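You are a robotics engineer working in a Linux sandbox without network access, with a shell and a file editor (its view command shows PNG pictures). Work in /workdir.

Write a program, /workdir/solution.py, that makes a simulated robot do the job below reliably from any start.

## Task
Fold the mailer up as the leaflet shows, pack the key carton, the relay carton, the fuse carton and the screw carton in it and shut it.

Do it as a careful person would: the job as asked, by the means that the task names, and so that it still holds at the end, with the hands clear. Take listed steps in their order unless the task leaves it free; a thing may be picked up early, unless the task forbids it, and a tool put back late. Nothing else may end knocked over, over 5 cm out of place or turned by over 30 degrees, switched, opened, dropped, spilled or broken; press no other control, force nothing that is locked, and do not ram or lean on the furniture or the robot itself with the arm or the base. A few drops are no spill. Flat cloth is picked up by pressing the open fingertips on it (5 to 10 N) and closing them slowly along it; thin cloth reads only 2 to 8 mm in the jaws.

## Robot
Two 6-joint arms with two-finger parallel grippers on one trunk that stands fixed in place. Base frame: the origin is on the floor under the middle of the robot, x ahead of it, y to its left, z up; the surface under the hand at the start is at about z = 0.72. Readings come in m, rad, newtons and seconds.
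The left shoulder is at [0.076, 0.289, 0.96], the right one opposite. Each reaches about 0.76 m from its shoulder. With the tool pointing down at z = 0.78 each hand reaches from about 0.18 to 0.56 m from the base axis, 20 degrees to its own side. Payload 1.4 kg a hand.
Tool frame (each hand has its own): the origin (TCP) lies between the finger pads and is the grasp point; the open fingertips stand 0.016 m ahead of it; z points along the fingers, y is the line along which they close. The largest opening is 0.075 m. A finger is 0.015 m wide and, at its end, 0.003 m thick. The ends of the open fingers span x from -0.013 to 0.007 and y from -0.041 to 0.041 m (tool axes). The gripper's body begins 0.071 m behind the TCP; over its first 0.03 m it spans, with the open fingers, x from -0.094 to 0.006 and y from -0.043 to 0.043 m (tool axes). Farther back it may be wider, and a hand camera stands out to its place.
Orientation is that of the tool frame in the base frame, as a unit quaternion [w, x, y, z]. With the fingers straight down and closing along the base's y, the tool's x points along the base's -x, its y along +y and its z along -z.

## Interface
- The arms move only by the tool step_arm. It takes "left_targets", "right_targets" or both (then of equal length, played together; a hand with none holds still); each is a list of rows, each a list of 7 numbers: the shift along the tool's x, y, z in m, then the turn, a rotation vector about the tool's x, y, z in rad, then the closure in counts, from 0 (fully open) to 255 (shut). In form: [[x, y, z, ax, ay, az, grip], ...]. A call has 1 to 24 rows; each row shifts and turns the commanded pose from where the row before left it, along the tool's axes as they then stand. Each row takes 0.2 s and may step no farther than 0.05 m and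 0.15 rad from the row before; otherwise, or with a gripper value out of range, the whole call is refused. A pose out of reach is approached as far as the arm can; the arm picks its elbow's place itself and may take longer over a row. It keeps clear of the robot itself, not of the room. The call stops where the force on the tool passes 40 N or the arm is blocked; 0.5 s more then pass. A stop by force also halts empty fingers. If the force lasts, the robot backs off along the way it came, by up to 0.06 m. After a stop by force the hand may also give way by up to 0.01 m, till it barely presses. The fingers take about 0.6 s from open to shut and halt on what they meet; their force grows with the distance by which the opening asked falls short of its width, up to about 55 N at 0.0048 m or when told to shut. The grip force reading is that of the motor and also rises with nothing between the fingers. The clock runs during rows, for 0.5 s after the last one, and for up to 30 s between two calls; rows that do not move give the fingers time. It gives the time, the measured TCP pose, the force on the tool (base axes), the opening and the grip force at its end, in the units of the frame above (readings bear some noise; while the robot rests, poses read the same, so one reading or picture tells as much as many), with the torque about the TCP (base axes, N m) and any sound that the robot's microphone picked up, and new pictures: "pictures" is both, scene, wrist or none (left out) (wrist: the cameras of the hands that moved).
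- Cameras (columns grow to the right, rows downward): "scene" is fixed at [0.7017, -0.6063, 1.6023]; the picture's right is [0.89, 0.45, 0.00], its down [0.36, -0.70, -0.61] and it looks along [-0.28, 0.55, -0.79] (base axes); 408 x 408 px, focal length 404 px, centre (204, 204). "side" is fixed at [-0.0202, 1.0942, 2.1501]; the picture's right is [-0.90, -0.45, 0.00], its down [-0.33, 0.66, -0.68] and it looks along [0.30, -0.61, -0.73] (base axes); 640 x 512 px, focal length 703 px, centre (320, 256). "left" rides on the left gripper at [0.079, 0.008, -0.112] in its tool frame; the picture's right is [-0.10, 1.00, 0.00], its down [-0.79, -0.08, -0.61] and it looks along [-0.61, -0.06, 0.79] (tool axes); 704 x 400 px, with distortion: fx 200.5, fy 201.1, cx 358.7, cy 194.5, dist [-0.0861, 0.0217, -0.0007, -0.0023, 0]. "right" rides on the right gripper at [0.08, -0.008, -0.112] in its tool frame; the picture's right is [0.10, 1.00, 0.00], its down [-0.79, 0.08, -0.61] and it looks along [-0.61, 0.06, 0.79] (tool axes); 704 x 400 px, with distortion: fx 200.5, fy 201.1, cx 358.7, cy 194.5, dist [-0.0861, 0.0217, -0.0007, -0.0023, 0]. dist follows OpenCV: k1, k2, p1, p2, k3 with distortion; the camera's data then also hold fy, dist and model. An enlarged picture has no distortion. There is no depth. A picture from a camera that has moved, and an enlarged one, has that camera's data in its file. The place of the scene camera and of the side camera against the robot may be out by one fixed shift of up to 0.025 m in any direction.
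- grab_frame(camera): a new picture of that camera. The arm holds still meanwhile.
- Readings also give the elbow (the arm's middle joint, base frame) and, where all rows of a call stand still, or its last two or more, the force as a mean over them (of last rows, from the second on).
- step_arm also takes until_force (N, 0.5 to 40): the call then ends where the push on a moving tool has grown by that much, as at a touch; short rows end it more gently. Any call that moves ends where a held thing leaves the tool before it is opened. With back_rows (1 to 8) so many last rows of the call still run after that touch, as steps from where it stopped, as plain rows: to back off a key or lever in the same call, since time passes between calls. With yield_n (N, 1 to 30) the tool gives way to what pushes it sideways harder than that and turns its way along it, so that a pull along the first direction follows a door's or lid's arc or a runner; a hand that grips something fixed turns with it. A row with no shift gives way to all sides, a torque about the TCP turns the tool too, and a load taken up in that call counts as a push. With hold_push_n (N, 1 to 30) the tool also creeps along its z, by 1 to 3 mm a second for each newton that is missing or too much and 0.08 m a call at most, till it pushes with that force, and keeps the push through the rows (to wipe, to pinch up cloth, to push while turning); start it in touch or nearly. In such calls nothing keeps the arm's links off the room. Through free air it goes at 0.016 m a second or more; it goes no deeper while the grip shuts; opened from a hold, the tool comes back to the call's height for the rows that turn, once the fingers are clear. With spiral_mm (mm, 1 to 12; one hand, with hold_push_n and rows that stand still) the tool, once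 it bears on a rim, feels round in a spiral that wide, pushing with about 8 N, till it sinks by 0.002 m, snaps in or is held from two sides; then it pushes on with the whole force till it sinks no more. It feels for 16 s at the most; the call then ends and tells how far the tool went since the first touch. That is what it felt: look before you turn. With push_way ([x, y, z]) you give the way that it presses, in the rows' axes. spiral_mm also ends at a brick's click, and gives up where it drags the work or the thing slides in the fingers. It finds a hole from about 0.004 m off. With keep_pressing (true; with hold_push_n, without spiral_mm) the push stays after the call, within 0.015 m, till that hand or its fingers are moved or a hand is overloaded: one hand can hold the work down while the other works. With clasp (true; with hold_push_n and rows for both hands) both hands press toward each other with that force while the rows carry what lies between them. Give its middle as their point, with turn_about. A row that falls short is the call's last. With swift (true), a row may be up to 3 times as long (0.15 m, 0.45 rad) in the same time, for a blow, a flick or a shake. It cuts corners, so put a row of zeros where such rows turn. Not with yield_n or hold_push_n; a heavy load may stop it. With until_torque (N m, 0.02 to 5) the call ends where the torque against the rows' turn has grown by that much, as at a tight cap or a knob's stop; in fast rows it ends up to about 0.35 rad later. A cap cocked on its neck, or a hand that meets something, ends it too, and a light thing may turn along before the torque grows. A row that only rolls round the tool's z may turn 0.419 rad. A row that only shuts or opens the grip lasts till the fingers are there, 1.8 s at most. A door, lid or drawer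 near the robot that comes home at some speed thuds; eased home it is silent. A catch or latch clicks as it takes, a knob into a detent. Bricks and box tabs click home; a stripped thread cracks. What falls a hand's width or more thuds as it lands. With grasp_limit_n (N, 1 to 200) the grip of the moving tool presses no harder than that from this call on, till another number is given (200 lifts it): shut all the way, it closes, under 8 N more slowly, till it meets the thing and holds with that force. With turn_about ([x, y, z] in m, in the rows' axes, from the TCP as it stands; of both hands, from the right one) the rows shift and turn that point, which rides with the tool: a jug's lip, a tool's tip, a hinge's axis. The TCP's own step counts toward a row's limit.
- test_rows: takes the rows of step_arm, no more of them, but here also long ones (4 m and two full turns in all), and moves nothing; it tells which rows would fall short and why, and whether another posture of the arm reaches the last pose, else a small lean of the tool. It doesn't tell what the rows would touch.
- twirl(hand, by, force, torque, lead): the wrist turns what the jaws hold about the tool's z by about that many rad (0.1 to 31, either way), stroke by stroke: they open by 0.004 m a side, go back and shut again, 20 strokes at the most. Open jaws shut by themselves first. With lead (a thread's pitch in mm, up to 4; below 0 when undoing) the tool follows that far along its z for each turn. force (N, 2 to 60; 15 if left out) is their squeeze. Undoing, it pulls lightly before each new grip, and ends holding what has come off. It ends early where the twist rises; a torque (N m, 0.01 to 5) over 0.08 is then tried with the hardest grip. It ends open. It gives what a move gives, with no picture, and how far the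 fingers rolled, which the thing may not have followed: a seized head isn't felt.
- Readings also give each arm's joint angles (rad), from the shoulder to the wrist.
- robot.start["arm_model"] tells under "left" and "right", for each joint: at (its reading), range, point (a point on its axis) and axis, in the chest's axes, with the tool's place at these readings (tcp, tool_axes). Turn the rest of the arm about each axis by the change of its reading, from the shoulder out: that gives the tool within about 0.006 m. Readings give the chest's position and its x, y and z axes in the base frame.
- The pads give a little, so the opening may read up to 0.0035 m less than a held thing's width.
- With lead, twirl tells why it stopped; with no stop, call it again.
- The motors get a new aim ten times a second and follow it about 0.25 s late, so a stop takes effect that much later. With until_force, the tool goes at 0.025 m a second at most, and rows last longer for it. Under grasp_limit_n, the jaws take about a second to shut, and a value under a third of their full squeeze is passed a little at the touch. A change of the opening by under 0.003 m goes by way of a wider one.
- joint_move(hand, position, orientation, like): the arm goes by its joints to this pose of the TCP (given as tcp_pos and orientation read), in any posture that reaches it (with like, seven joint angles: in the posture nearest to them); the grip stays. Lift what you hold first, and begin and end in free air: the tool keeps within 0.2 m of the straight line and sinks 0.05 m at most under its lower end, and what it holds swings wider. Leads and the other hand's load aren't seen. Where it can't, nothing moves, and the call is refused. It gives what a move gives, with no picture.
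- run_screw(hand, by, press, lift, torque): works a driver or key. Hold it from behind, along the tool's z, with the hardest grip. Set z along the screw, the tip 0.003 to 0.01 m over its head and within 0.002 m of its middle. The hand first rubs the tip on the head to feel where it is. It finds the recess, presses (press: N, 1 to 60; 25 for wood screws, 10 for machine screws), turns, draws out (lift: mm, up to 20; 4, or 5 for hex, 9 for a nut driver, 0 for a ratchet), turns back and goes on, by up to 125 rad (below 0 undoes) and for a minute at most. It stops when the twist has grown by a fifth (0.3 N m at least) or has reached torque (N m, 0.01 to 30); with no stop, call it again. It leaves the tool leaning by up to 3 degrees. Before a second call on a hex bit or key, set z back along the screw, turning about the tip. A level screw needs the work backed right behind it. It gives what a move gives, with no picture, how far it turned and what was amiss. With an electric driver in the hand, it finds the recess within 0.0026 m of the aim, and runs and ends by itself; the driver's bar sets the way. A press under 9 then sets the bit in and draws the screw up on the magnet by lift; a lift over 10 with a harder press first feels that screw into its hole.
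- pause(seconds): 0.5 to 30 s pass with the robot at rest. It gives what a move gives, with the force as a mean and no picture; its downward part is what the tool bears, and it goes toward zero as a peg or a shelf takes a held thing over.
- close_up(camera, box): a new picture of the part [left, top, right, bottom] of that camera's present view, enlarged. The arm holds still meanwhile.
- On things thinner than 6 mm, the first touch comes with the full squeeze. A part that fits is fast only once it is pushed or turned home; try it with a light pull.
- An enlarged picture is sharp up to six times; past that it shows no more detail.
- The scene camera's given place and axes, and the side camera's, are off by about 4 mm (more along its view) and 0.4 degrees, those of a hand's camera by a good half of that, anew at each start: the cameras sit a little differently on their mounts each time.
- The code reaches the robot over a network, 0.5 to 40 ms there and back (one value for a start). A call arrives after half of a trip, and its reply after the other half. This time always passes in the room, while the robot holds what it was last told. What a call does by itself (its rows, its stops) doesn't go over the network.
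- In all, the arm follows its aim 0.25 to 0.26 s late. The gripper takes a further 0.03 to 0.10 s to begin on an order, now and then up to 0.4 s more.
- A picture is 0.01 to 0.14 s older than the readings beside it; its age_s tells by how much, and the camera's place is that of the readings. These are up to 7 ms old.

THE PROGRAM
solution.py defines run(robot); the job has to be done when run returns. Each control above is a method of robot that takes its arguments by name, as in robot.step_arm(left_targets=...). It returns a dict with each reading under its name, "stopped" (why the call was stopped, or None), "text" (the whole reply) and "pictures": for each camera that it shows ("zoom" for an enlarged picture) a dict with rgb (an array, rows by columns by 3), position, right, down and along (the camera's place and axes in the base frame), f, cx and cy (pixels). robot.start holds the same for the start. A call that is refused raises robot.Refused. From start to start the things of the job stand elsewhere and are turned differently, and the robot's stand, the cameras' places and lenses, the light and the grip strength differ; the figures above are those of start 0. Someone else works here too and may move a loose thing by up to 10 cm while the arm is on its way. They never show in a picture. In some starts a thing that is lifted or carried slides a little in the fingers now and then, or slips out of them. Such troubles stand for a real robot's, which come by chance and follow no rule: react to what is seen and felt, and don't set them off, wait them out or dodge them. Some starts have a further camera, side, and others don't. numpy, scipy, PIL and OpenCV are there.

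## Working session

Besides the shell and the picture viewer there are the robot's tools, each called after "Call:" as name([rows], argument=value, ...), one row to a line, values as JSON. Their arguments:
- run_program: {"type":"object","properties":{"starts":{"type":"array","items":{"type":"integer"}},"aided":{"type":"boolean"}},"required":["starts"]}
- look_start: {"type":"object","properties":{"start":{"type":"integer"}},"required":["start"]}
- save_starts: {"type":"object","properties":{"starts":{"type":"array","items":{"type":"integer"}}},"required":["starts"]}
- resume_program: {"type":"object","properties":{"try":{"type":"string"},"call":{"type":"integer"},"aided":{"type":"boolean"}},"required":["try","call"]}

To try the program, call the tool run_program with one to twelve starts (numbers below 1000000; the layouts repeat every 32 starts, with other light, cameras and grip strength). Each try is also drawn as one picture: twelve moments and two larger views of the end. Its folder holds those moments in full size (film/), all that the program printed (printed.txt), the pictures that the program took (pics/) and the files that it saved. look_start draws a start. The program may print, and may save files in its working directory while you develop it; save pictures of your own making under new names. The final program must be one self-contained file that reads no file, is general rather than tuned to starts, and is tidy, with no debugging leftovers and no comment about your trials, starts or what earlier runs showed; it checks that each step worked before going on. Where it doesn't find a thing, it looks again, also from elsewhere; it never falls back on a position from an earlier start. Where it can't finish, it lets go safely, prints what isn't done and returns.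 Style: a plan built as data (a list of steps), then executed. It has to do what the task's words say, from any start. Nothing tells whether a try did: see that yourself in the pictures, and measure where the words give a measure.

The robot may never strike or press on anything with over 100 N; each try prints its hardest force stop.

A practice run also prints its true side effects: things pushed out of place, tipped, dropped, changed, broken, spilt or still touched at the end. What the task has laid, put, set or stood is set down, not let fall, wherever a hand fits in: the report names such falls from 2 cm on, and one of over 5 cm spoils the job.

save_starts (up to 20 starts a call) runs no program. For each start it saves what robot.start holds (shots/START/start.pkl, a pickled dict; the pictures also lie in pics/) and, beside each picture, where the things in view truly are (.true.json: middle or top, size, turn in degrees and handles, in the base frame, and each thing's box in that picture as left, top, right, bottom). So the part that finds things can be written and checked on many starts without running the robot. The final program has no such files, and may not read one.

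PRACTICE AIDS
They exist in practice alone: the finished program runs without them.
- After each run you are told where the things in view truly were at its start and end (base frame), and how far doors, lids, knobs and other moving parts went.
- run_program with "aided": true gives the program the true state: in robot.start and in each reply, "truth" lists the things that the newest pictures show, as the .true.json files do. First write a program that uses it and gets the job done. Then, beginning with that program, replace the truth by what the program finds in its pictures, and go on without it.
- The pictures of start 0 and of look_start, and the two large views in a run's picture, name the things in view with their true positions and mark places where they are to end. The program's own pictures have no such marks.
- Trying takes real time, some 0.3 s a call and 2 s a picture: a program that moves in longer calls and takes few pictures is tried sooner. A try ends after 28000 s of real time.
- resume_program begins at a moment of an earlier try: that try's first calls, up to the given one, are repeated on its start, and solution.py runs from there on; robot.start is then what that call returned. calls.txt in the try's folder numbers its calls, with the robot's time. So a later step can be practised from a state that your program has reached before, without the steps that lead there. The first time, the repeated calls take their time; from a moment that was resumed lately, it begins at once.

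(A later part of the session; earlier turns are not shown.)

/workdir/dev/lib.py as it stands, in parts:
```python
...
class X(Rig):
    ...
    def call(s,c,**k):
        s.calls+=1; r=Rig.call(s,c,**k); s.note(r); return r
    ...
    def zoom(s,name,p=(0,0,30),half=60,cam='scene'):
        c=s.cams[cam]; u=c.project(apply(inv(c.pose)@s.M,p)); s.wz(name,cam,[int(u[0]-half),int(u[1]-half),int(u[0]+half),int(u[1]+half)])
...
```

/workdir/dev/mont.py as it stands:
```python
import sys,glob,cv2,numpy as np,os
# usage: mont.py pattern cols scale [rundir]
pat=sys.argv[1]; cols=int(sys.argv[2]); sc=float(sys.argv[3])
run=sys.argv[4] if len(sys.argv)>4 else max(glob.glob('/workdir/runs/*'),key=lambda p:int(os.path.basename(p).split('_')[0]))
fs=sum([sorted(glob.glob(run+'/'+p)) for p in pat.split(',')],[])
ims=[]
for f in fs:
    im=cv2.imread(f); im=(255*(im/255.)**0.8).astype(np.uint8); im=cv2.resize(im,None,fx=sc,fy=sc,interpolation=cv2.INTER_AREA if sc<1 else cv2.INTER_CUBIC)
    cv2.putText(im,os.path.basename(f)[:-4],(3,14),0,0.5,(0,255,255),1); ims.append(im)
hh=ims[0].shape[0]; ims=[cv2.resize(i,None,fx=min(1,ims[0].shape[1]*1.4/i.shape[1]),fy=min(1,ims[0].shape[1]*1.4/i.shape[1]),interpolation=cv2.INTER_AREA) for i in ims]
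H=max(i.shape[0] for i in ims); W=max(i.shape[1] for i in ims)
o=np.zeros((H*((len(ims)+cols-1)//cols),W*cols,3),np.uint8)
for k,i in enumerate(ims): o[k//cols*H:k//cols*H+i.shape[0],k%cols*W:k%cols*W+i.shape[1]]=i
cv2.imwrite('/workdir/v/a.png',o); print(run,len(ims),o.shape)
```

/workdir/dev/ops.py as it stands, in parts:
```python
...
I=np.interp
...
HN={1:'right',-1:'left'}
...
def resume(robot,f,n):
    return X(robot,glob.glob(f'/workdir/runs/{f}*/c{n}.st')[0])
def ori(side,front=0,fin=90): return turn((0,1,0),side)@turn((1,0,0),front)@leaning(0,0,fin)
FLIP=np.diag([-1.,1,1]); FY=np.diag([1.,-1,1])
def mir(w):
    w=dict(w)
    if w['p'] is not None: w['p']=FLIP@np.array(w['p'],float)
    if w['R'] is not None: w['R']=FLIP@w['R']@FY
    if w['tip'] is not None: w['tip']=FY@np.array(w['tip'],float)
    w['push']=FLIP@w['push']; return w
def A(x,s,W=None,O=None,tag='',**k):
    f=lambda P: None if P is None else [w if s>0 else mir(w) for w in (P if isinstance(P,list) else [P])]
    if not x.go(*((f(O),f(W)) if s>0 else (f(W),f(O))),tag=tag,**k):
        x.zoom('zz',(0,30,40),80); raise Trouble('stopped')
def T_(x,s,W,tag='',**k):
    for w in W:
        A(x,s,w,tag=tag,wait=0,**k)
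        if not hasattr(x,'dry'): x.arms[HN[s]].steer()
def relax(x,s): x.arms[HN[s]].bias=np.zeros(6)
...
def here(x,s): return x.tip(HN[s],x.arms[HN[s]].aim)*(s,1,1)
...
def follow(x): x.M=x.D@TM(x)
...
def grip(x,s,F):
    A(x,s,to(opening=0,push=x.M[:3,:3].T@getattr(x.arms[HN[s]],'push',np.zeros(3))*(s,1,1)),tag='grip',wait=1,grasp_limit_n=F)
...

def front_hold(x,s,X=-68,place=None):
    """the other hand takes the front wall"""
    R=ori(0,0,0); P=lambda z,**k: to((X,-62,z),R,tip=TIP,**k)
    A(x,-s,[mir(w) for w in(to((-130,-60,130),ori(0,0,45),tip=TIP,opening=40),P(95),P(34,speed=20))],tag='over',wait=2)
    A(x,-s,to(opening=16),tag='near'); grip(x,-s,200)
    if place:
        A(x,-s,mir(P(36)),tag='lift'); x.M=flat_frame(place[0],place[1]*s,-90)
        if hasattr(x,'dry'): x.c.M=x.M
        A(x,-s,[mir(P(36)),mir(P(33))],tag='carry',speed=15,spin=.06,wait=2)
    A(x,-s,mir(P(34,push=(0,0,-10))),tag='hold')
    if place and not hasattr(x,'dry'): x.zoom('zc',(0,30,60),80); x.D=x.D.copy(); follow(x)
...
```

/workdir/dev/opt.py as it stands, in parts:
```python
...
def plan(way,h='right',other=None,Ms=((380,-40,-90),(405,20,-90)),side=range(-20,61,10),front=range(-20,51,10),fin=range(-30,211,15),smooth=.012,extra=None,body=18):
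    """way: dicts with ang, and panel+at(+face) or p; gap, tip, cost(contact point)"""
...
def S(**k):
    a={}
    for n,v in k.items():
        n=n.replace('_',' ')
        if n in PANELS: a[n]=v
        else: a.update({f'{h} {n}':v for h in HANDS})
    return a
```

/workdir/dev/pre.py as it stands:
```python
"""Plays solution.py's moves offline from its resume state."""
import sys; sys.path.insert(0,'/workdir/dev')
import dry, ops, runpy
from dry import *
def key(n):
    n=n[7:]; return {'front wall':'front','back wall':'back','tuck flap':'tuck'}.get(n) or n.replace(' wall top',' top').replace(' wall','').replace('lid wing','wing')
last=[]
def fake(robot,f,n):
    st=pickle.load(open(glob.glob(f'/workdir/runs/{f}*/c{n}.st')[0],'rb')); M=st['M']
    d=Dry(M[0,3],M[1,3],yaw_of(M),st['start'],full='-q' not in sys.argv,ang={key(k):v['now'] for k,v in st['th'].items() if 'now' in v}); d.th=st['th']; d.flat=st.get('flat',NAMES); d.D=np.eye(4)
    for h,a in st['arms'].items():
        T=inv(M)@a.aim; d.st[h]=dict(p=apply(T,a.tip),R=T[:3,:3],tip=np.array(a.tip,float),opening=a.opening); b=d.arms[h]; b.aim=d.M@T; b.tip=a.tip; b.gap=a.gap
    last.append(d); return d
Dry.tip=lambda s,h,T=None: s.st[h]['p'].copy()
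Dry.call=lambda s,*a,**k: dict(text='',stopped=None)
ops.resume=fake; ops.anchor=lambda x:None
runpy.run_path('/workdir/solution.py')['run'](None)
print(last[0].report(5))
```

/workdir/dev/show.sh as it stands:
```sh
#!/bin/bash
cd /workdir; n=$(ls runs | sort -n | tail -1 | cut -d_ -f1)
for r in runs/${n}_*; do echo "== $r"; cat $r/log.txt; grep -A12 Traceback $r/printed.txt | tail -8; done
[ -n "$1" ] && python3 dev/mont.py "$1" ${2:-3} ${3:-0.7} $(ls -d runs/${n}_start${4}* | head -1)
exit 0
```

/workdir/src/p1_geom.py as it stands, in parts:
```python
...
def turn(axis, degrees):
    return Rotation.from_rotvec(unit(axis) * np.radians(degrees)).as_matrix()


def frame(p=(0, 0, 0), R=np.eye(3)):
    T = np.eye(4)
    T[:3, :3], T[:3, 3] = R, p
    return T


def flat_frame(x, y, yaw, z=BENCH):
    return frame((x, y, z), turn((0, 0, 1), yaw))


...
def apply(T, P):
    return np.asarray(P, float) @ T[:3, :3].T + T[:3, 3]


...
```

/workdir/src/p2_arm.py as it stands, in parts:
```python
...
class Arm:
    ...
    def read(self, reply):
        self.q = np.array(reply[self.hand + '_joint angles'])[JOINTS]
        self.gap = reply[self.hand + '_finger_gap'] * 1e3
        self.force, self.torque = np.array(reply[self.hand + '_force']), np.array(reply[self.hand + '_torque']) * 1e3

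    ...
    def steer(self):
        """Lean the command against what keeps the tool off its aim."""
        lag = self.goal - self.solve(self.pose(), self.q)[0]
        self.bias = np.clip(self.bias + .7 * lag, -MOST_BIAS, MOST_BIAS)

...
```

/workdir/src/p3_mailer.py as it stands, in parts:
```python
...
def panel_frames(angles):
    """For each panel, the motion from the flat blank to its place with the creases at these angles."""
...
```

```bash
cd /workdir; python3 - <<'E'
s=open('dev/ops.py').read(); i=s.index('def front_hold')
s=s[:i]+'''def park(x,s):
    return to(FLIP@apply(inv(x.M),(330,290,870)) if s<0 else apply(inv(x.M),(330,-290,870)),ori(10,0,100),tip=TIP)
def front_hold(x,s,X=-68,place=None):
    """the other hand takes the front wall"""
    R=ori(0,0,0); P=lambda z,**k: to((X,-62,z),R,tip=TIP,**k)
    A(x,-s,[mir(w) for w in(to((-130,-60,130),ori(0,0,45),tip=TIP,opening=40),P(95),P(34,speed=20))],park(x,s) if 0 else None,tag='over',wait=2)
    A(x,-s,to(opening=16),tag='near'); grip(x,-s,200)
    if place:
        A(x,-s,mir(P(36)),tag='lift'); x.M=flat_frame(place[0],place[1]*s,-90)
        if hasattr(x,'dry'): x.c.M=x.M
        A(x,-s,[mir(P(36)),mir(P(33))],tag='carry',speed=15,spin=.06,wait=2)
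    A(x,-s,mir(P(34,push=(0,0,-10))),tag='hold')
    if place and not hasattr(x,'dry'): x.zoom('zc',(0,30,60),80); x.D=x.D.copy(); follow(x)
def front_free(x,s):
    p=here(x,-s); A(x,-s,to(p),tag='ease'); A(x,-s,to(opening=30),tag='open',wait=2,grasp_limit_n=200)
    A(x,-s,[to((p[0],p[1],95),speed=25),to((200,-50,130),ori(10,0,120))],tag='up')
def wingP(x,s,e,f=0,gap=None,off=0,r=42,lean=52,out=0,S=58):
    T=panel_frames({'back':90,'right wing':e})['right wing']; R=ori(lean,0,0); gap=(r*sin(e)+14)*(e>0) if gap is None else gap
    return to(apply(T,(92.4+r,124.4+S,-off))-R[:,2]*out,R,push=T[:3,2]*f,opening=gap,tip=(1,-gap/2,16))|dict(ang={HN[s]+' wing':e})
def wing(x,s,tag):
    W=lambda *a,**k: wingP(x,s,*a,**k)
    A(x,s,[to((230,20,150),ori(30,0,45),tip=TIP,opening=0),W(0,off=22,out=50),W(0,off=22)],tag='behind',wait=2)
    A(x,s,[W(e,f,off=o) for e,f,o in((0,0,12),(15,1.5,8),(30,2,6),(50,2.3,4),(70,2.5,2),(90,2.5,0))],speed=8,tag='90'); x.zoom(tag+'0',(0,60,110),70)
    A(x,s,[W(e,f) for e,f in((105,2.5),(120,2),(135,1),(150,0),(163,0))],speed=8,tag='163',wait=2); x.zoom(tag+'1',(0,60,110),70)
    A(x,s,to((54,59,121),tip=TIP),tag='centre'); grip(x,s,200); A(x,s,to(),wait=3,tag='flat'); x.zoom(tag+'2',(0,60,110),70)
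def wing_off(x,s,tag):
    W=lambda *a,**k: wingP(x,s,*a,**k)
    A(x,s,[W(e) for e in(150,135,120,100,80)]+[W(75,out=70)|dict(speed=25,ang={HN[s]+' wing':90})],speed=12,tag='off',wait=2); x.zoom(tag+'3',(0,60,110),70)
def tuckP(x,s,lam,tau,N=0,T=0,rho=38,off=0,X=30,gap=0,fin=180,front=12,side=20,B=90):
    F=panel_frames({'back':B,'lid':lam,'tuck':tau})['tuck']; R=ori(side,front,fin)
    return to(apply(F,(X,244.1+rho,-off)),R,push=F[:3,2]*N+F[:3,1]*T,opening=gap,tip=(1,-gap/2*np.sign(R[1,1]),16))|dict(ang=dict(lid=lam,tuck=tau))
def tuck_fold(x,s,tag):
    P=lambda *a,**k: tuckP(x,s,*a,**k)
    A(x,s,[to((150,0,265),ori(20,15,150),tip=TIP,opening=0),to((30,88,262),ori(20,15,180)),P(0,0,off=24,rho=42)],tag='behind',wait=2)
    A(x,s,[P(0,t,n,off=o,rho=r) for t,n,o,r in((0,0,14,42),(15,3,9,42),(30,4,6,41),(50,4.5,3,40))],speed=8,tag='50',wait=2); x.zoom(tag+'0',(0,60,150),70)
    A(x,s,[P(0,t,n,off=o) for t,n,o in((70,4.5,1),(90,4.5,0),(105,4.5,0))],speed=8,tag='105',wait=2); x.zoom(tag+'1',(0,60,150),70)
def backstop(x,s,tag):
    R=ori(50,-3,95)
    A(x,s,[to((190,110,90),R,tip=TIP,opening=0),to((60,95,45)),to((60,72,45),speed=10),to((60,66,45),push=(0,-1,0),speed=4)],tag='stop',wait=2)
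def close(x,s,tag):
    def P(l,t=108,N=4.3,T=1.3,**k): return tuckP(x,s,l,t,N,T,side=I(l,(0,45),(20,0)),gap=I(l,(0,45),(0,60)),**k)
    for k,W in enumerate(((8,16,25),(35,45),(54,60),(65,70))):
        T_(x,s,[P(l) for l in W],speed=6,tag='lid'); x.zoom(tag+str(k),(0,20,90),70)
'''
open('dev/ops.py','w').write(s)
E
cat > solution.py <<'E'
import sys; sys.path.insert(0,'/workdir/dev')
from ops import *
def run(robot):
    x=resume(robot,'068',232); follow(x)
    A(x,1,to((200,-20,150),ori(20,0,60)))
    front_hold(x,1,place=(385,0)); wing(x,1,'m'); wing_off(x,1,'m'); A(x,1,to((230,-20,150),ori(20,0,60))); front_free(x,1)
    front_hold(x,-1); wing(x,-1,'n'); front_free(x,-1); tuck_fold(x,1,'o'); wing_off(x,-1,'n'); backstop(x,-1,'p'); close(x,1,'q')
E
python3 dev/pre.py | grep -v "f:F=-\?0 | \(R room 0... |\|hands\)"
```

```text
90.0 | L room 0.88 f:F=-0 | R room 0.51 f:rw=-1 | hands=138
90.1 | L room 0.88 f:F=-0 | R room 0.52 f:rw=-1 | hands=130
90.2 | L room 0.88 f:F=-0 | R room 0.50 f:rw=-1 | hands=120
90.3 | L room 0.88 f:F=-0 | R room 0.47 f:rw=2 | hands=105
centre.0 | L room 0.88 f:F=-0 | R room 0.18 f:lid=3 f:rw=3 | hands=66
grip.0 | L room 0.88 f:F=-0 | R room 0.18 f:lid=-1 f:rw=-1 | hands=72
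flat.0 | L room 0.88 f:F=-0 | R room 0.18 f:lid=-1 f:rw=-1 | hands=72
open.0 | L room 0.18 f:lid=-1 f:lw=-1 | R room 0.88 | hands=72
up.0 | L room 0.18 f:lid=-1 f:lw=-1 | R room 0.68 | hands=71
up.1 | L room 0.18 f:lid=-1 f:lw=-1 | R room 0.69 | hands=204
behind.0 | L room 0.18 f:lid=-1 f:lw=-1 | R room 0.53 | hands=187
behind.1 | L room 0.18 f:lid=-1 f:lw=-1 | R room 0.42 | hands=81
behind.2 | L room 0.18 f:lid=-1 f:lw=-1 | R room 0.49 | hands=55
50.0 | L room 0.18 f:lid=-1 f:lw=-1 | R room 0.52 f:tuck=-1 | hands=55
50.1 | L room 0.18 f:lid=-1 f:lw=-1 | R room 0.55 f:tuck=-1 | hands=57
50.2 | L room 0.18 f:lid=-1 f:lw=-1 | R room 0.59 f:tuck=-1 | hands=58
50.3 | L room 0.18 f:lid=-1 f:lw=-1 | R room 0.66 f:tuck=-1 | hands=53
105.0 | L room 0.18 f:lid=-1 f:lw=-1 | R room 0.72 f:tuck=2 | hands=48
105.1 | L room 0.18 f:lid=-1 f:lw=-1 | R room 0.78 | hands=43
105.2 | L room 0.18 f:lid=-1 f:lw=-1 | R room 0.81 | hands=43
stop.2 | L room 0.68 f:B=2 f:lid=2 f:lw=2 b:lid=1 b:lw=1 | R room 0.81 | hands=133
stop.3 | L room 0.68 f:B=-1 f:lid=-1 f:lbe=-1 f:lw=-1 f:lo=0 b:lid=2 b:lw=-0 | R room 0.81 | hands=131
lid.0 | L room 0.68 f:B=-1 f:lid=-1 f:lbe=-1 f:lw=-1 f:lo=0 b:lid=4 b:lw=4 | R room 0.79 f:tuck=-1 | hands=130
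lid.0 | L room 0.68 f:B=-1 f:lid=-1 f:lbe=-1 f:lw=0 f:lo=0 | R room 0.76 f:tuck=-1 | hands=128
lid.0 | L room 0.68 f:B=-1 f:lid=-1 f:lbe=-1 f:lw=1 f:lo=0 | R room 0.74 f:lid=-1 f:tuck=-1 | hands=118
lid.0 | L room 0.68 f:B=-1 f:lid=-1 f:lbe=-1 f:lw=2 f:lo=0 | R room 0.71 f:lid=1 | hands=100
lid.0 | L room 0.68 f:B=-1 f:lid=-1 f:lbe=-1 f:lw=3 f:lo=0 | R room 0.68 | hands=79
lid.0 | L room 0.68 f:B=-1 f:lid=-1 f:lbe=-1 f:lo=0 | R room 0.75 | hands=71
lid.0 | L room 0.68 f:B=-1 f:lid=-1 f:lbe=-1 f:lo=0 | R room 0.79 f:lid=-0 | hands=66
lid.0 | L room 0.68 f:B=-1 f:lid=-1 f:lbe=-1 f:lo=0 | R room 0.82 f:lid=-1 | hands=61
lid.0 | L room 0.68 f:B=-1 f:lid=-1 f:lbe=-1 f:lo=0 | R room 0.86 f:lid=-1 | hands=57
[(np.float64(0.18), '163', 'l', 4, ''), (np.float64(0.18), '163', 'r', 4, ''), (np.float64(0.18), 'centre', 'l', 0, ''), (np.float64(0.18), 'centre', 'r', 0, ''), (np.float64(0.18), 'flat', 'l', 0, '')]
```

```bash
cd /workdir; cat > dev/t14.py <<'E'
from opt import *
a=S(front=90,back=90,front_ear=90,back_ear=90,outer=90,top=90,inner=90,wing=90,tuck=108,lid=0)
for X in (50,70,85):
  for z in (20,45):
    plan([dict(tag=(X,z),ang=a,panel='back',at=(X,61.5+z),also=(),skip=['right outer','right back ear','floor'],cost=lambda cp,off:.5*off+.1*abs(cp[:,0]-X),keep=500)],Ms=((375,0,-90),(395,10,-90)),side=range(0,71,10),front=range(-40,11,10),fin=range(-30,211,15))
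E
python3 dev/t14.py | grep -v total
```

```text
(50, 20) [50,-10,90] c3 df9 db19 da30 dh99 room0.63 plat99 off5.4 at[53,80] p[50,68,21]
(50, 45) [60,-10,75] c6 df7 db20 da30 dh99 room0.48 plat99 off6.0 at[52,106] p[50,69,46]
(70, 20) [50,-10,90] c3 df9 db24 da30 dh99 room0.65 plat99 off5.4 at[73,80] p[70,68,21]
(70, 45) [60,-10,75] c6 df8 db20 da30 dh99 room0.48 plat99 off6.0 at[72,106] p[70,69,46]
(85, 20) [50,-10,90] c4 df9 db26 da30 dh99 room0.65 plat99 off5.4 at[88,80] p[85,68,21]
(85, 45) [70,-10,90] c7 df7 db26 da30 dh99 room0.31 plat99 off5.4 at[87,104] p[85,68,46]
```

```bash
cd /workdir; python3 - <<'E'
s=open('dev/ops.py').read()
s=s.replace("""    R=ori(50,-3,95)
    A(x,s,[to((190,110,90),R,tip=TIP,opening=0),to((60,95,45)),to((60,72,45),speed=10),to((60,66,45),push=(0,-1,0),speed=4)],tag='stop',wait=2)""","""    R=ori(55,-12,85)
    A(x,s,[to((170,95,90),R,tip=TIP,opening=0),to((60,90,45)),to((60,76,45),speed=10),to((60,69,45),push=(0,-1,0),speed=4)],tag='stop',wait=2)""")
s=s.replace("return tuckP(x,s,l,t,N,T,side","return tuckP(x,s,l,t,N,T,X=I(l,(0,45),(30,30)),side")
open('dev/ops.py','w').write(s)
E
python3 dev/pre.py | tail -12
```

```text
stop.0 | L room -0.04(j3) | R room 0.81 | hands=214
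stop.3 | L room 0.56 f:B=1 | R room 0.81 | hands=144
lid.0 | L room 0.56 f:B=1 | R room 0.79 f:tuck=-1 | hands=144
lid.0 | L room 0.56 f:B=1 | R room 0.76 f:tuck=-1 | hands=139
lid.0 | L room 0.56 f:B=1 | R room 0.74 f:lid=-1 f:tuck=-1 | hands=126
lid.0 | L room 0.56 f:B=1 | R room 0.71 f:lid=1 | hands=112
lid.0 | L room 0.56 f:B=1 | R room 0.68 | hands=96
lid.0 | L room 0.56 f:B=1 | R room 0.75 | hands=89
lid.0 | L room 0.56 f:B=1 | R room 0.79 f:lid=-0 | hands=86
lid.0 | L room 0.56 f:B=1 | R room 0.82 f:lid=-1 | hands=82
lid.0 | L room 0.56 f:B=1 | R room 0.86 f:lid=-1 | hands=78
[(np.float64(-0.04), 'stop', 'l', 0, ''), (np.float64(0.18), '163', 'l', 4, ''), (np.float64(0.18), '163', 'r', 4, ''), (np.float64(0.18), 'centre', 'l', 0, ''), (np.float64(0.18), 'centre', 'r', 0, '')]
```

Call:
resume_program(try="068_start28", call=232, aided=true)

```text
start 28: the program ran to its end; ended at 464 s after 61 calls; force stops 0; side effects: kit box lid is still touched; kit box does not stay where it was left; picture: runs/070_start28/film.png
truly, at the start (base frame, m): mailer middle [0.373, -0.12, 0.721], turned -91.0 degrees; key carton middle [0.305, 0.154, 0.728], turned -101.0 degrees; mailer inside top [0.377, -0.12, 0.723], turned -91.0 degrees; relay carton middle [0.5, 0.094, 0.73], turned -6.0 degrees; fuse carton middle [0.466, -0.332, 0.728], turned -17.0 degrees; screw carton middle [0.334, -0.416, 0.728], turned -169.0 degrees; mailer left front ear middle [0.283, 0.009, 0.721], turned to -0.0 degrees (shut 90.0, open 0.0); mailer left outer wall middle [0.375, 0.015, 0.721], turned to 0.0 degrees (shut 90.0, open 0.0); mailer left wall top middle [0.376, 0.05, 0.721], turned to 0.0 degrees (shut 90.0, open 0.0); mailer right front ear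 middle [0.28, -0.246, 0.721], turned to -0.0 degrees (shut 90.0, open 0.0); mailer front wall middle [0.28, -0.119, 0.721], turned to 0.0 degrees (shut 90.0, open 0.0); mailer right outer wall middle [0.371, -0.255, 0.721], turned to 0.0 degrees (shut 90.0, open 0.0); mailer left inner wall middle [0.376, 0.084, 0.721], turned to 0.0 degrees (shut 90.0, open 0.0); mailer right wall top middle [0.371, -0.29, 0.721], turned to 0.0 degrees (shut 90.0, open 0.0); mailer right inner wall middle [0.37, -0.324, 0.721], turned to 0.0 degrees (shut 90.0, open 0.0); mailer right back ear middle [0.463, -0.249, 0.721], turned to 0.0 degrees (shut 90.0, open 0.0)
truly, at the end (base frame, m): mailer middle [0.37, -0.007, 0.736], turned -92.0 degrees; key carton middle [0.305, 0.155, 0.728], turned -102.0 degrees; mailer inside top [0.373, -0.007, 0.738], turned -92.0 degrees; relay carton middle [0.5, 0.094, 0.73], turned -6.0 degrees; fuse carton middle [0.466, -0.332, 0.728], turned -17.0 degrees; screw carton middle [0.334, -0.416, 0.728], turned -170.0 degrees; mailer lid middle [0.355, -0.006, 0.798], turned to 87.8 degrees (shut 90.0, open 0.0); mailer back wall middle [0.421, -0.009, 0.781], turned to 91.2 degrees (shut 90.0, open 0.0); mailer right lid wing middle [0.355, -0.096, 0.775], turned to 95.3 degrees (shut 90.0, open 0.0); mailer right wall top middle [0.351, -0.107, 0.797], turned to 91.7 degrees (shut 90.0, open 0.0); mailer left inner wall middle [0.366, 0.09, 0.767], turned to 88.4 degrees (shut 90.0, open 0.0); mailer left outer wall middle [0.366, 0.097, 0.767], turned to 89.6 degrees (shut 90.0, open 0.0); mailer left lid wing middle [0.362, 0.08, 0.776], turned to 103.1 degrees (shut 90.0, open 0.0); mailer right inner wall middle [0.358, -0.103, 0.767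], turned to 87.7 degrees (shut 90.0, open 0.0); mailer left wall top middle [0.358, 0.094, 0.797], turned to 91.0 degrees (shut 90.0, open 0.0); mailer right outer wall middle [0.358, -0.11, 0.767], turned to 89.6 degrees (shut 90.0, open 0.0)
truly, parts that move: mailer left front ear turns from 90 (shut) to 0 (open) degrees: -0 at the start, -0 to -0 on the way, -0 at the end; mailer left outer wall turns from 90 (shut) to 0 (open) degrees: 0 at the start, 0 to 89.6 on the way, 89.6 at the end; mailer left wall top turns from 90 (shut) to 0 (open) degrees: 0 at the start, 0 to 91.5 on the way, 91 at the end; mailer right front ear turns from 90 (shut) to 0 (open) degrees: -0 at the start, -0 to -0 on the way, -0 at the end; mailer front wall turns from 90 (shut) to 0 (open) degrees: 0 at the start, 0 to 91.2 on the way, 89.9 at the end; mailer right outer wall turns from 90 (shut) to 0 (open) degrees: 0 at the start, 0 to 89.6 on the way, 89.6 at the end; mailer left inner wall turns from 90 (shut) to 0 (open) degrees: 0 at the start, 0 to 88.4 on the way, 88.4 at the end; mailer right wall top turns from 90 (shut) to 0 (open) degrees: 0 at the start, 0 to 92.3 on the way, 91.7 at the end
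```

```bash
cd /workdir; dev/show.sh '[noqz]*.png' 5 0.8 | sed 's/liw=8. low=.. lwt=..//; s/riw=8. //; s/row=.. rwt=..//; s/[lr]be=.. //g'
```

```text
== runs/070_start28
#233  R[199,-23,149] e[-1,-3,-1] F[-1,1,0] 
#235 over L[-67,-65,34] e[1,-3,0] F[0,0,0] 
#236 near L[-67,-65,34] e[1,-3,0] F[0,0,0] 
#237 grip L[-66,-66,34] e[2,-4,0] F[0,0,2] gap2.1 
#238 lift L[-68,-66,36] e[0,-4,0] F[-1,0,0] gap2.1 
#239 carry L[-61,-64,34] e[7,-2,1] F[3,0,6] gap2.1 
#240 hold L[-61,-64,34] e[7,-2,0] F[3,0,11] gap2.1 
    zc B=88 F=91  lid=-1 rwt=92 M[1,-6,2],1,1
#242 behind R[134,82,120] e[0,-3,-2] F[-1,-2,1] 
#243 90 R[92,19,122] e[-1,-1,0] F[3,2,-1] 
    m0 F=91  lid=4 rlw=91  M[-3,-3,3],-0,1
#245 163 R[54,43,120] e[2,-4,-3] F[3,-1,0] 
    m1 F=90  lid=-3 rlw=154 rwt=92 M[-4,-2,2],1,0
#247 centre R[55,54,117] e[1,-5,-4] F[1,0,1] 
#248 grip R[56,55,118] e[2,-4,-3] F[3,0,0] gap6.7 
#249 flat R[56,55,118] e[2,-4,-3] F[3,0,1] gap6.7 
    m2 F=91  rlw=172  M[-3,-3,2],1,0
#251 off R[158,19,165] e[-2,-3,0] F[1,0,-1] 
    m3 B=91 F=91  rlw=96 rwt=92 M[-3,-3,2],1,0
#253  R[228,-23,149] e[-2,-3,-1] F[1,2,0] 
#254 ease L[-69,-60,34] e[3,-3,0] F[1,0,0] gap2.1 
#255 open L[-69,-60,34] e[3,-3,0] F[1,1,0] 
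#256 up L[-200,-51,129] e[0,-1,-1] F[0,0,0] 
#257 over R[67,-65,34] e[-1,-3,0] F[0,0,0] 
#258 near R[67,-65,33] e[-1,-3,-1] F[0,0,0] 
#259 grip R[67,-65,33] e[-1,-3,-1] F[-1,0,3] gap1.9 
#260 hold R[64,-64,33] e[-4,-2,-1] F[-2,1,13] gap1.9 
#261 behind L[-135,82,122] e[0,-3,-1] F[0,0,1] 
#262 90 L[-95,21,123] e[-1,1,0] F[-3,3,-1] 
    n0 F=91 liw=88 llw=92 low=90 lwt=91 lid=5  M[-4,-5,3],1,1
#264 163 L[-55,43,120] e[-3,-5,-3] F[-2,-2,1] 
    n1 F=90 liw=88 llw=156 lwt=91 lid=-4  M[-4,-5,2],1,0
#266 centre L[-55,56,120] e[-1,-3,-1] F[-1,1,0] 
#267 grip L[-55,56,120] e[-1,-3,-1] F[-3,1,0] gap7.0 
#268 flat L[-55,56,120] e[-1,-3,-1] F[-1,0,0] gap7.0 
    n2 F=90 liw=88 llw=172 lwt=91 lid=1  M[-4,-5,2],1,0
#270 ease R[67,-65,33] e[-1,-3,-1] F[0,1,2] gap1.9 
#271 open R[67,-65,33] e[-1,-3,-1] F[0,0,0] 
#272 up R[199,-53,130] e[-1,-3,0] F[-1,1,-1] 
#273 behind R[28,83,226] e[-2,-4,0] F[0,-1,1] 
#274 50 R[33,36,219] e[3,2,6] F[0,3,6] 
    o0 B=90 F=90 liw=88 llw=172 low=90 lwt=91 lid=4 rlw=95 tuck=21 M[1,-9,2],1,0
#276 105 R[28,46,191] e[-2,22,16] F[0,1,6] 
    o1 B=90 liw=88 llw=172 low=90 lwt=91 lid=4 rlw=95 rwt=92 tuck=32 M[1,-8,1],1,0
#278 off L[-160,20,163] e[0,-2,-2] F[0,0,-1] 
    n3 B=91 llw=103 low=90 lwt=91 lid=10 rlw=95 rwt=92 tuck=18 M[2,-4,6],-2,4
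#280 stop L[-59,64,43] e[1,-5,-2] F[0,2,-1] 
#281 lid R[37,2,153] e[7,-8,-15] F[0,1,0] 
#282 lid R[32,-2,155] e[2,2,-4] F[2,1,0] 
#283 lid R[26,-8,154] e[-4,9,6] F[2,-1,0] 
    q0 B=91 liw=88 llw=103 low=90 lwt=91 lid=3 rlw=95 rwt=92 tuck=13 M[2,-13,30],-2,28
#285 lid R[25,-9,147] e[-5,22,15] F[2,0,3] 
#286 lid R[24,-24,127] e[-6,18,11] F[2,2,5] 
    q1 B=91 liw=88 llw=103 low=90 lwt=91 lid=44 rlw=95 rwt=92 M[2,-12,28],-2,26
#288 lid R[24,-42,103] e[-6,7,4] F[1,1,5] 
#289 lid R[26,-45,92] e[-4,7,4] F[0,2,6] 
    q2 B=91 liw=88 llw=103 low=90 lid=85 rlw=95  M[2,-15,29],-2,26
#291 lid R[25,-39,88] e[-5,14,11] F[1,2,9] 
#292 lid R[23,-36,81] e[-7,18,14] F[-4,1,18] 
    q3 B=91 liw=88 llw=103 low=90 lwt=91 lid=88 rlw=95 rwt=92 M[3,-11,16],-2,14
runs/070_start28 11 (978, 1630, 3)
```

View /workdir/v/a.png

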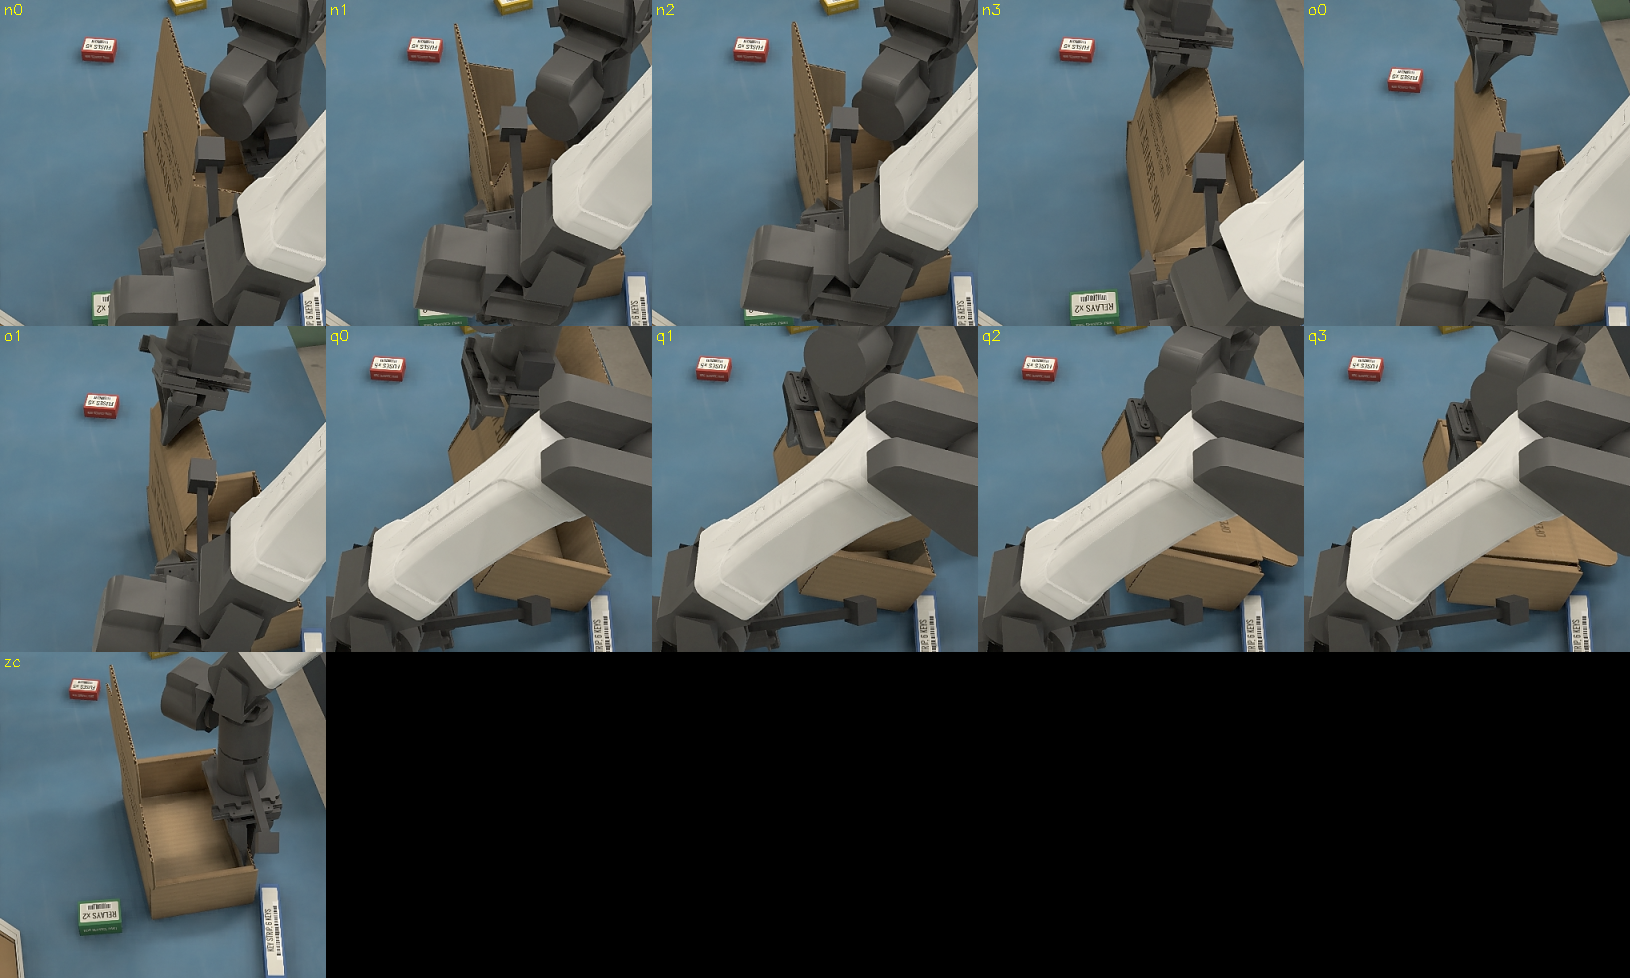

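```bash
cd /workdir; cat > dev/t14.py <<'E'
from opt import *
def reach(c,w,h='right'): return c.arms[h].reach(c.M@frame(w['p'],w['R'])@frame(-np.array(w['tip'])))
def tg(lam,tau,lean,fin,X=55,rho=24):
    F=panel_frames({'back':90,'lid':lam,'tuck':tau})['tuck']
    return to(apply(F,(X,244.1+rho,1.4)),F[:3,:3]@turn((1,0,0),-90)@ori(lean,0,fin),tip=TIP)
for x0,y0 in ((385,0),(385,-50),(420,0)):
    c=chk.C(x0,y0,-90); print(x0,y0)
    for fin in (0,180):
      for lean in (0,20,40,55,70,85):
        print('   ',fin,lean,' '.join(f'{reach(c,tg(l,t,lean,fin)):5.2f}' for l,t in((0,0),(0,30),(0,60),(0,90),(0,110),(-10,110),(-20,110),(-20,130))))
E
python3 dev/t14.py
```

```text
385 0
    0 0  0.01 -0.06  0.04 -0.29 -0.99 -0.64 -0.21 -0.84
    0 20  0.12  0.11  0.22 -0.37 -0.92 -0.62 -0.26 -0.77
    0 40  0.18  0.20  0.31 -0.29 -0.76 -0.48 -0.17 -0.61
    0 55  0.18  0.22  0.33 -0.16 -0.56 -0.31 -0.05 -0.44
    0 70  0.07  0.17  0.31 -0.01 -0.33 -0.12  0.10 -0.22
    0 85 -0.57 -0.19  0.15  0.14 -0.01  0.13  0.19  0.10
    180 0 -0.17  0.79  0.75 -0.03 -0.80 -0.43  0.02 -0.66
    180 20  0.31  1.06  0.64 -0.22 -0.82 -0.52 -0.15 -0.70
    180 40  0.62  0.96  0.48 -0.36 -0.84 -0.58 -0.25 -0.71
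    180 55  0.64  0.82  0.44 -0.36 -0.78 -0.53 -0.24 -0.64
    180 70  0.38  0.50  0.48 -0.27 -0.70 -0.40 -0.16 -0.66
    180 85  0.16  0.21  0.26 -0.14 -0.33 -0.41 -0.03 -0.41
385 -50
    0 0  0.12  0.06  0.14 -0.44 -1.10 -0.76 -0.33 -0.93
    0 20  0.24  0.23  0.30 -0.48 -1.03 -0.72 -0.34 -0.86
    0 40  0.34  0.34  0.39 -0.34 -0.84 -0.54 -0.22 -0.68
    0 55  0.40  0.40  0.44 -0.19 -0.65 -0.37 -0.07 -0.51
    0 70  0.31  0.32  0.33 -0.03 -0.45 -0.18  0.08 -0.32
    0 85  0.05  0.06  0.07  0.08 -0.18  0.03  0.07 -0.07
    180 0  0.06  0.87  0.75 -0.17 -0.91 -0.55 -0.10 -0.76
    180 20  0.34  0.96  0.50 -0.38 -0.96 -0.66 -0.28 -0.82
    180 40  0.55  0.85  0.38 -0.49 -0.99 -0.71 -0.36 -0.83
    180 55  0.60  0.71  0.38 -0.45 -0.91 -0.63 -0.31 -0.75
    180 70  0.33  0.39  0.44 -0.32 -0.52 -0.48 -0.19 -0.51
    180 85  0.06  0.08  0.10 -0.16 -0.18 -0.34 -0.05 -0.28
420 0
    0 0  0.00 -0.01  0.10 -0.19 -0.86 -0.52 -0.11 -0.71
    0 20  0.15  0.14  0.25 -0.25 -0.78 -0.49 -0.14 -0.64
    0 40  0.21  0.23  0.33 -0.17 -0.62 -0.35 -0.06 -0.48
    0 55  0.21  0.25  0.35 -0.05 -0.44 -0.19  0.06 -0.32
    0 70  0.10  0.19  0.33  0.10 -0.22 -0.01  0.21 -0.11
    0 85 -0.53 -0.17  0.16  0.19  0.10  0.18  0.18  0.18
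    180 0 -1.19  0.76  0.81  0.03 -0.67 -0.33  0.09 -0.54
    180 20  0.16  1.01  0.74 -0.14 -0.71 -0.41 -0.07 -0.59
    180 40  0.52  0.93  0.59 -0.24 -0.72 -0.45 -0.15 -0.59
    180 55  0.63  0.80  0.57 -0.23 -0.65 -0.40 -0.12 -0.52
    180 70  0.37  0.48  0.57 -0.15 -0.66 -0.28 -0.04 -0.63
    180 85  0.14  0.20  0.24 -0.02 -0.40 -0.53  0.08 -0.54
```

```bash
cd /workdir; cat > dev/t14.py <<'E'
from opt import *
def reach(c,w,h='right'): return c.arms[h].reach(c.M@frame(w['p'],w['R'])@frame(-np.array(w['tip'])))
def tg(lam,tau,lean,fin,X=55,rho=24):
    F=panel_frames({'back':90,'lid':lam,'tuck':tau})['tuck']
    return to(apply(F,(X,244.1+rho,1.4)),F[:3,:3]@turn((1,0,0),-90)@ori(lean,0,fin),tip=TIP)
c=chk.C(); res=[]
for x0 in (385,420,450):
 for y0 in (-40,0,40):
  for yaw in (-135,-120,-105,-90,-75,-60):
    c.M=flat_frame(x0,y0,yaw)
    for fin in (0,180):
      for lean in (0,30,55,70,85,100):
        r=[]
        for l,t in((-3,110),(0,0),(0,55),(0,90)):
            r.append(reach(c,tg(l,t,lean,fin)))
            if r[-1]<0: break
        if min(r)>0: res.append((round(min(r),2),x0,y0,yaw,fin,lean,np.round(r,2).tolist(),round(reach(c,to((-68,-62,34),ori(0,0,0),tip=TIP),'left'),2)))
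for r in sorted(res)[::-1][:25]: print(*r)
print([r for r in sorted(res)[::-1] if r[1]==385][:6])
E
python3 dev/t14.py | sed 's/np.float64//g'
```

```text
0.05 385 40 -75 0 85 [0.06, 0.05, 0.06, 0.06] 0.92
0.03 450 -40 -90 0 85 [0.09, 0.03, 0.09, 0.1] 0.66
0.0 420 -40 -90 0 85 [0.04, 0.0, 0.09, 0.1] 0.73
[((0.05), 385, 40, -75, 0, 85, [0.06, 0.05, 0.06, 0.06], (0.92))]
```

```bash
cd /workdir; python3 - <<'E'
s=open('dev/ops.py').read(); i=s.index('def tuck_fold'); j=s.index('def backstop'); k=s.index('def close')
s=s[:i]+'''def tuck_fold(x,s,tag):
    P=lambda *a,**k: tuckP(x,s,*a,**k)
    A(x,s,[to((150,0,265),ori(20,15,150),tip=TIP,opening=0),to((30,88,262),ori(20,15,180)),P(0,0,off=24,rho=44)],to((-54,60,121)),tag='behind',wait=2)
    for k,(t,n,o,r) in enumerate(((0,0,12,45),(15,3,7,45),(30,4,5,44),(45,4.5,3,43),(60,4.5,2,42),(75,4.5,1,41),(90,4.5,0,40),(105,4.5,0,40))):
        A(x,s,P(0,t,n,off=o,rho=r),to((-54,60,121),push=(0,n*cos(t),0)),speed=8,tag=str(t),wait=1)
        if not hasattr(x,'dry'):
            for a in x.arms.values(): a.steer()
        if k%2: x.zoom(tag+str(k),(0,60,150),70)
'''+s[j:k]+'''def cage(x,s,l,t=110,N=4.3,T=1.3,rho=40):
    return tuckP(x,s,l,t,N,T,rho=rho,X=I(l,(0,40),(30,10)),side=I(l,(0,40),(20,0)),gap=I(l,(0,30),(0,45)),front=max(l-37.5,I(l,(0,40),(12,2.5))))
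def close(x,s,tag):
    for k,W in enumerate(((8,16,25),(35,45),(54,60),(64,68))):
        T_(x,s,[cage(x,s,l) for l in W],speed=6,tag='lid'); x.zoom(tag+str(k),(0,20,90),70,'side')
def press(x,s,tag):
    def P(l,f,front,gap):
        F=panel_frames({'back':90,'lid':l})['lid']
        return to(apply(F,(10,204,0)),ori(0,front,180),push=F[:3,2]*f,opening=gap,tip=(1,-gap/2,16))|dict(ang=dict(lid=l,tuck=180-l))
    A(x,s,[P(69,3,20,50),P(70,4,5,62),P(73,5,0,75)],speed=5,spin=.08,tag='turn',wait=2); x.zoom(tag+'0',(0,20,90),70,'side')
    relax(x,s); A(x,s,[P(80,6,0,75),P(87,7,0,75),P(91,12,0,75)],speed=5,tag='press',wait=3); x.zoom(tag+'1',(0,20,90),70,'side')
    A(x,s,[P(88,0,0,75),to((30,-20,140),speed=12)],[to((-60,95,50)),to((-150,90,120))],speed=5,tag='up',wait=3); x.zoom(tag+'2',(0,20,60),70,'side')
'''
open('dev/ops.py','w').write(s)
E
cat > solution.py <<'E'
import sys; sys.path.insert(0,'/workdir/dev')
from ops import *
def run(robot):
    x=resume(robot,'070',272); follow(x)
    tuck_fold(x,1,'o'); wing_off(x,-1,'o9'); backstop(x,-1,'p'); close(x,1,'q'); press(x,1,'r')
    x.call('pause',seconds=10); x.zoom('s',(0,20,60),70)
E
sed -i 's/to((170,95,90),R,tip=TIP,opening=0),to((60,90,45))/to((150,90,70),ori(50,-5,75),tip=TIP,opening=0),to((60,90,45),R)/' dev/ops.py
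python3 dev/pre.py | tail -22
```

```text
60.0 | L room 0.16 f:lid=0 f:lw=-1 | R room 0.69 | hands=53
75.0 | L room 0.16 f:lid=0 f:lw=-1 | R room 0.74 | hands=47
90.0 | L room 0.16 f:lid=0 f:lw=-1 | R room 0.79 | hands=43
105.0 | L room 0.16 f:lid=0 f:lw=-1 | R room 0.82 | hands=43
stop.3 | L room 0.56 f:B=3 | R room 0.82 | hands=145
lid.0 | L room 0.56 f:B=3 | R room 0.75 f:tuck=-1 | hands=139
lid.0 | L room 0.56 f:B=3 | R room 0.67 f:lid=3 f:tuck=-1 | hands=131
lid.0 | L room 0.56 f:B=3 | R room 0.59 f:lid=-1 | hands=112
lid.0 | L room 0.56 f:B=3 | R room 0.50 f:lid=-1 | hands=90
lid.0 | L room 0.56 f:B=3 | R room 0.59 f:lid=-1 | hands=74
lid.0 | L room 0.56 f:B=3 | R room 0.82 f:lid=-1 | hands=71
lid.0 | L room 0.56 f:B=3 | R room 0.97 f:lid=-1 | hands=70
lid.0 | L room 0.56 f:B=3 | R room 1.06 f:lid=-1 | hands=68
lid.0 | L room 0.56 f:B=3 | R room 1.08 f:lid=-1 | hands=68
turn.0 | L room 0.56 f:B=3 | R room 0.95 | hands=67
turn.1 | L room 0.56 f:B=3 | R room 0.67 | hands=65
turn.2 | L room 0.56 f:B=3 | R room 0.59 | hands=63
press.0 | L room 0.56 f:B=3 | R room 0.62 | hands=62
press.1 | L room 0.56 f:B=3 | R room 0.66 | hands=62
press.2 | L room 0.56 f:B=3 | R room 0.67 | hands=62
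up.1 | L room 0.09(j3) | R room 0.47 | hands=142
[(np.float64(0.09), 'up', 'l', 1, ''), (np.float64(0.16), '0', 'l', 0, ''), (np.float64(0.16), '105', 'l', 0, ''), (np.float64(0.16), '15', 'l', 0, ''), (np.float64(0.16), '30', 'l', 0, '')]
```

Call:
resume_program(try="070_start28", call=272, aided=true)

```text
start 28: the program ran to its end; ended at 492 s after 38 calls; force stops 0; side effects: none; picture: runs/071_start28/film.png
truly, at the start (base frame, m): mailer middle [0.373, -0.12, 0.721], turned -91.0 degrees; key carton middle [0.305, 0.154, 0.728], turned -101.0 degrees; mailer inside top [0.377, -0.12, 0.723], turned -91.0 degrees; relay carton middle [0.5, 0.094, 0.73], turned -6.0 degrees; fuse carton middle [0.466, -0.332, 0.728], turned -17.0 degrees; screw carton middle [0.334, -0.416, 0.728], turned -169.0 degrees; mailer left front ear middle [0.283, 0.009, 0.721], turned to -0.0 degrees (shut 90.0, open 0.0); mailer left outer wall middle [0.375, 0.015, 0.721], turned to 0.0 degrees (shut 90.0, open 0.0); mailer left wall top middle [0.376, 0.05, 0.721], turned to 0.0 degrees (shut 90.0, open 0.0); mailer right front ear middle [0.28, -0.246, 0.721], turned to -0.0 degrees (shut 90.0, open 0.0); mailer front wall middle [0.28, -0.119, 0.721], turned to 0.0 degrees (shut 90.0, open 0.0); mailer right outer wall middle [0.371, -0.255, 0.721], turned to 0.0 degrees (shut 90.0, open 0.0); mailer left inner wall middle [0.376, 0.084, 0.721], turned to 0.0 degrees (shut 90.0, open 0.0); mailer right wall top middle [0.371, -0.29, 0.721], turned to 0.0 degrees (shut 90.0, open 0.0); mailer right inner wall middle [0.37, -0.324, 0.721], turned to 0.0 degrees (shut 90.0, open 0.0); mailer right back ear middle [0.463, -0.249, 0.721],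 turned to 0.0 degrees (shut 90.0, open 0.0)
truly, at the end (base frame, m): mailer middle [0.293, -0.007, 0.721], turned -112.0 degrees; key carton middle [0.285, 0.161, 0.728], turned -119.0 degrees; mailer inside top [0.296, -0.008, 0.723], turned -112.0 degrees; relay carton middle [0.5, 0.094, 0.73], turned -6.0 degrees; fuse carton middle [0.466, -0.332, 0.728], turned -17.0 degrees; screw carton middle [0.334, -0.416, 0.728], turned -170.0 degrees; mailer lid middle [0.305, -0.012, 0.821], turned to 50.8 degrees (shut 90.0, open 0.0); mailer tuck flap middle [0.241, 0.015, 0.876], turned to -1.9 degrees (shut 90.0, open 0.0); mailer right lid wing middle [0.256, -0.089, 0.804], turned to 95.1 degrees (shut 90.0, open 0.0); mailer back wall middle [0.349, -0.03, 0.753], turned to 91.2 degrees (shut 90.0, open 0.0); mailer left lid wing middle [0.324, 0.074, 0.804], turned to 103.0 degrees (shut 90.0, open 0.0); mailer right wall top middle [0.254, -0.099, 0.784], turned to 91.7 degrees (shut 90.0, open 0.0); mailer left wall top middle [0.331, 0.086, 0.784], turned to 91.0 degrees (shut 90.0, open 0.0); mailer right inner wall middle [0.256, -0.096, 0.753], turned to 87.7 degrees (shut 90.0, open 0.0); mailer front wall middle [0.236, 0.017, 0.753], turned to 89.9 degrees (shut 90.0, open 0.0); mailer right outer wall middle [0.253, -0.102, 0.753], turned to 89.6 degrees (shut 90.0, open 0.0)
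truly, parts that move: mailer left front ear turns from 90 (shut) to 0 (open) degrees: -0 at the start, -0 to -0 on the way, -0 at the end; mailer left outer wall turns from 90 (shut) to 0 (open) degrees: 0 at the start, 0 to 89.6 on the way, 89.6 at the end; mailer left wall top turns from 90 (shut) to 0 (open) degrees: 0 at the start, 0 to 91.5 on the way, 91 at the end; mailer right front ear turns from 90 (shut) to 0 (open) degrees: -0 at the start, -0 to 89.5 on the way, 89.5 at the end; mailer front wall turns from 90 (shut) to 0 (open) degrees: 0 at the start, 0 to 91.2 on the way, 89.9 at the end; mailer right outer wall turns from 90 (shut) to 0 (open) degrees: 0 at the start, 0 to 89.6 on the way, 89.6 at the end; mailer left inner wall turns from 90 (shut) to 0 (open) degrees: 0 at the start, 0 to 88.4 on the way, 88.4 at the end; mailer right wall top turns from 90 (shut) to 0 (open) degrees: 0 at the start, 0 to 92.3 on the way, 91.7 at the end
```

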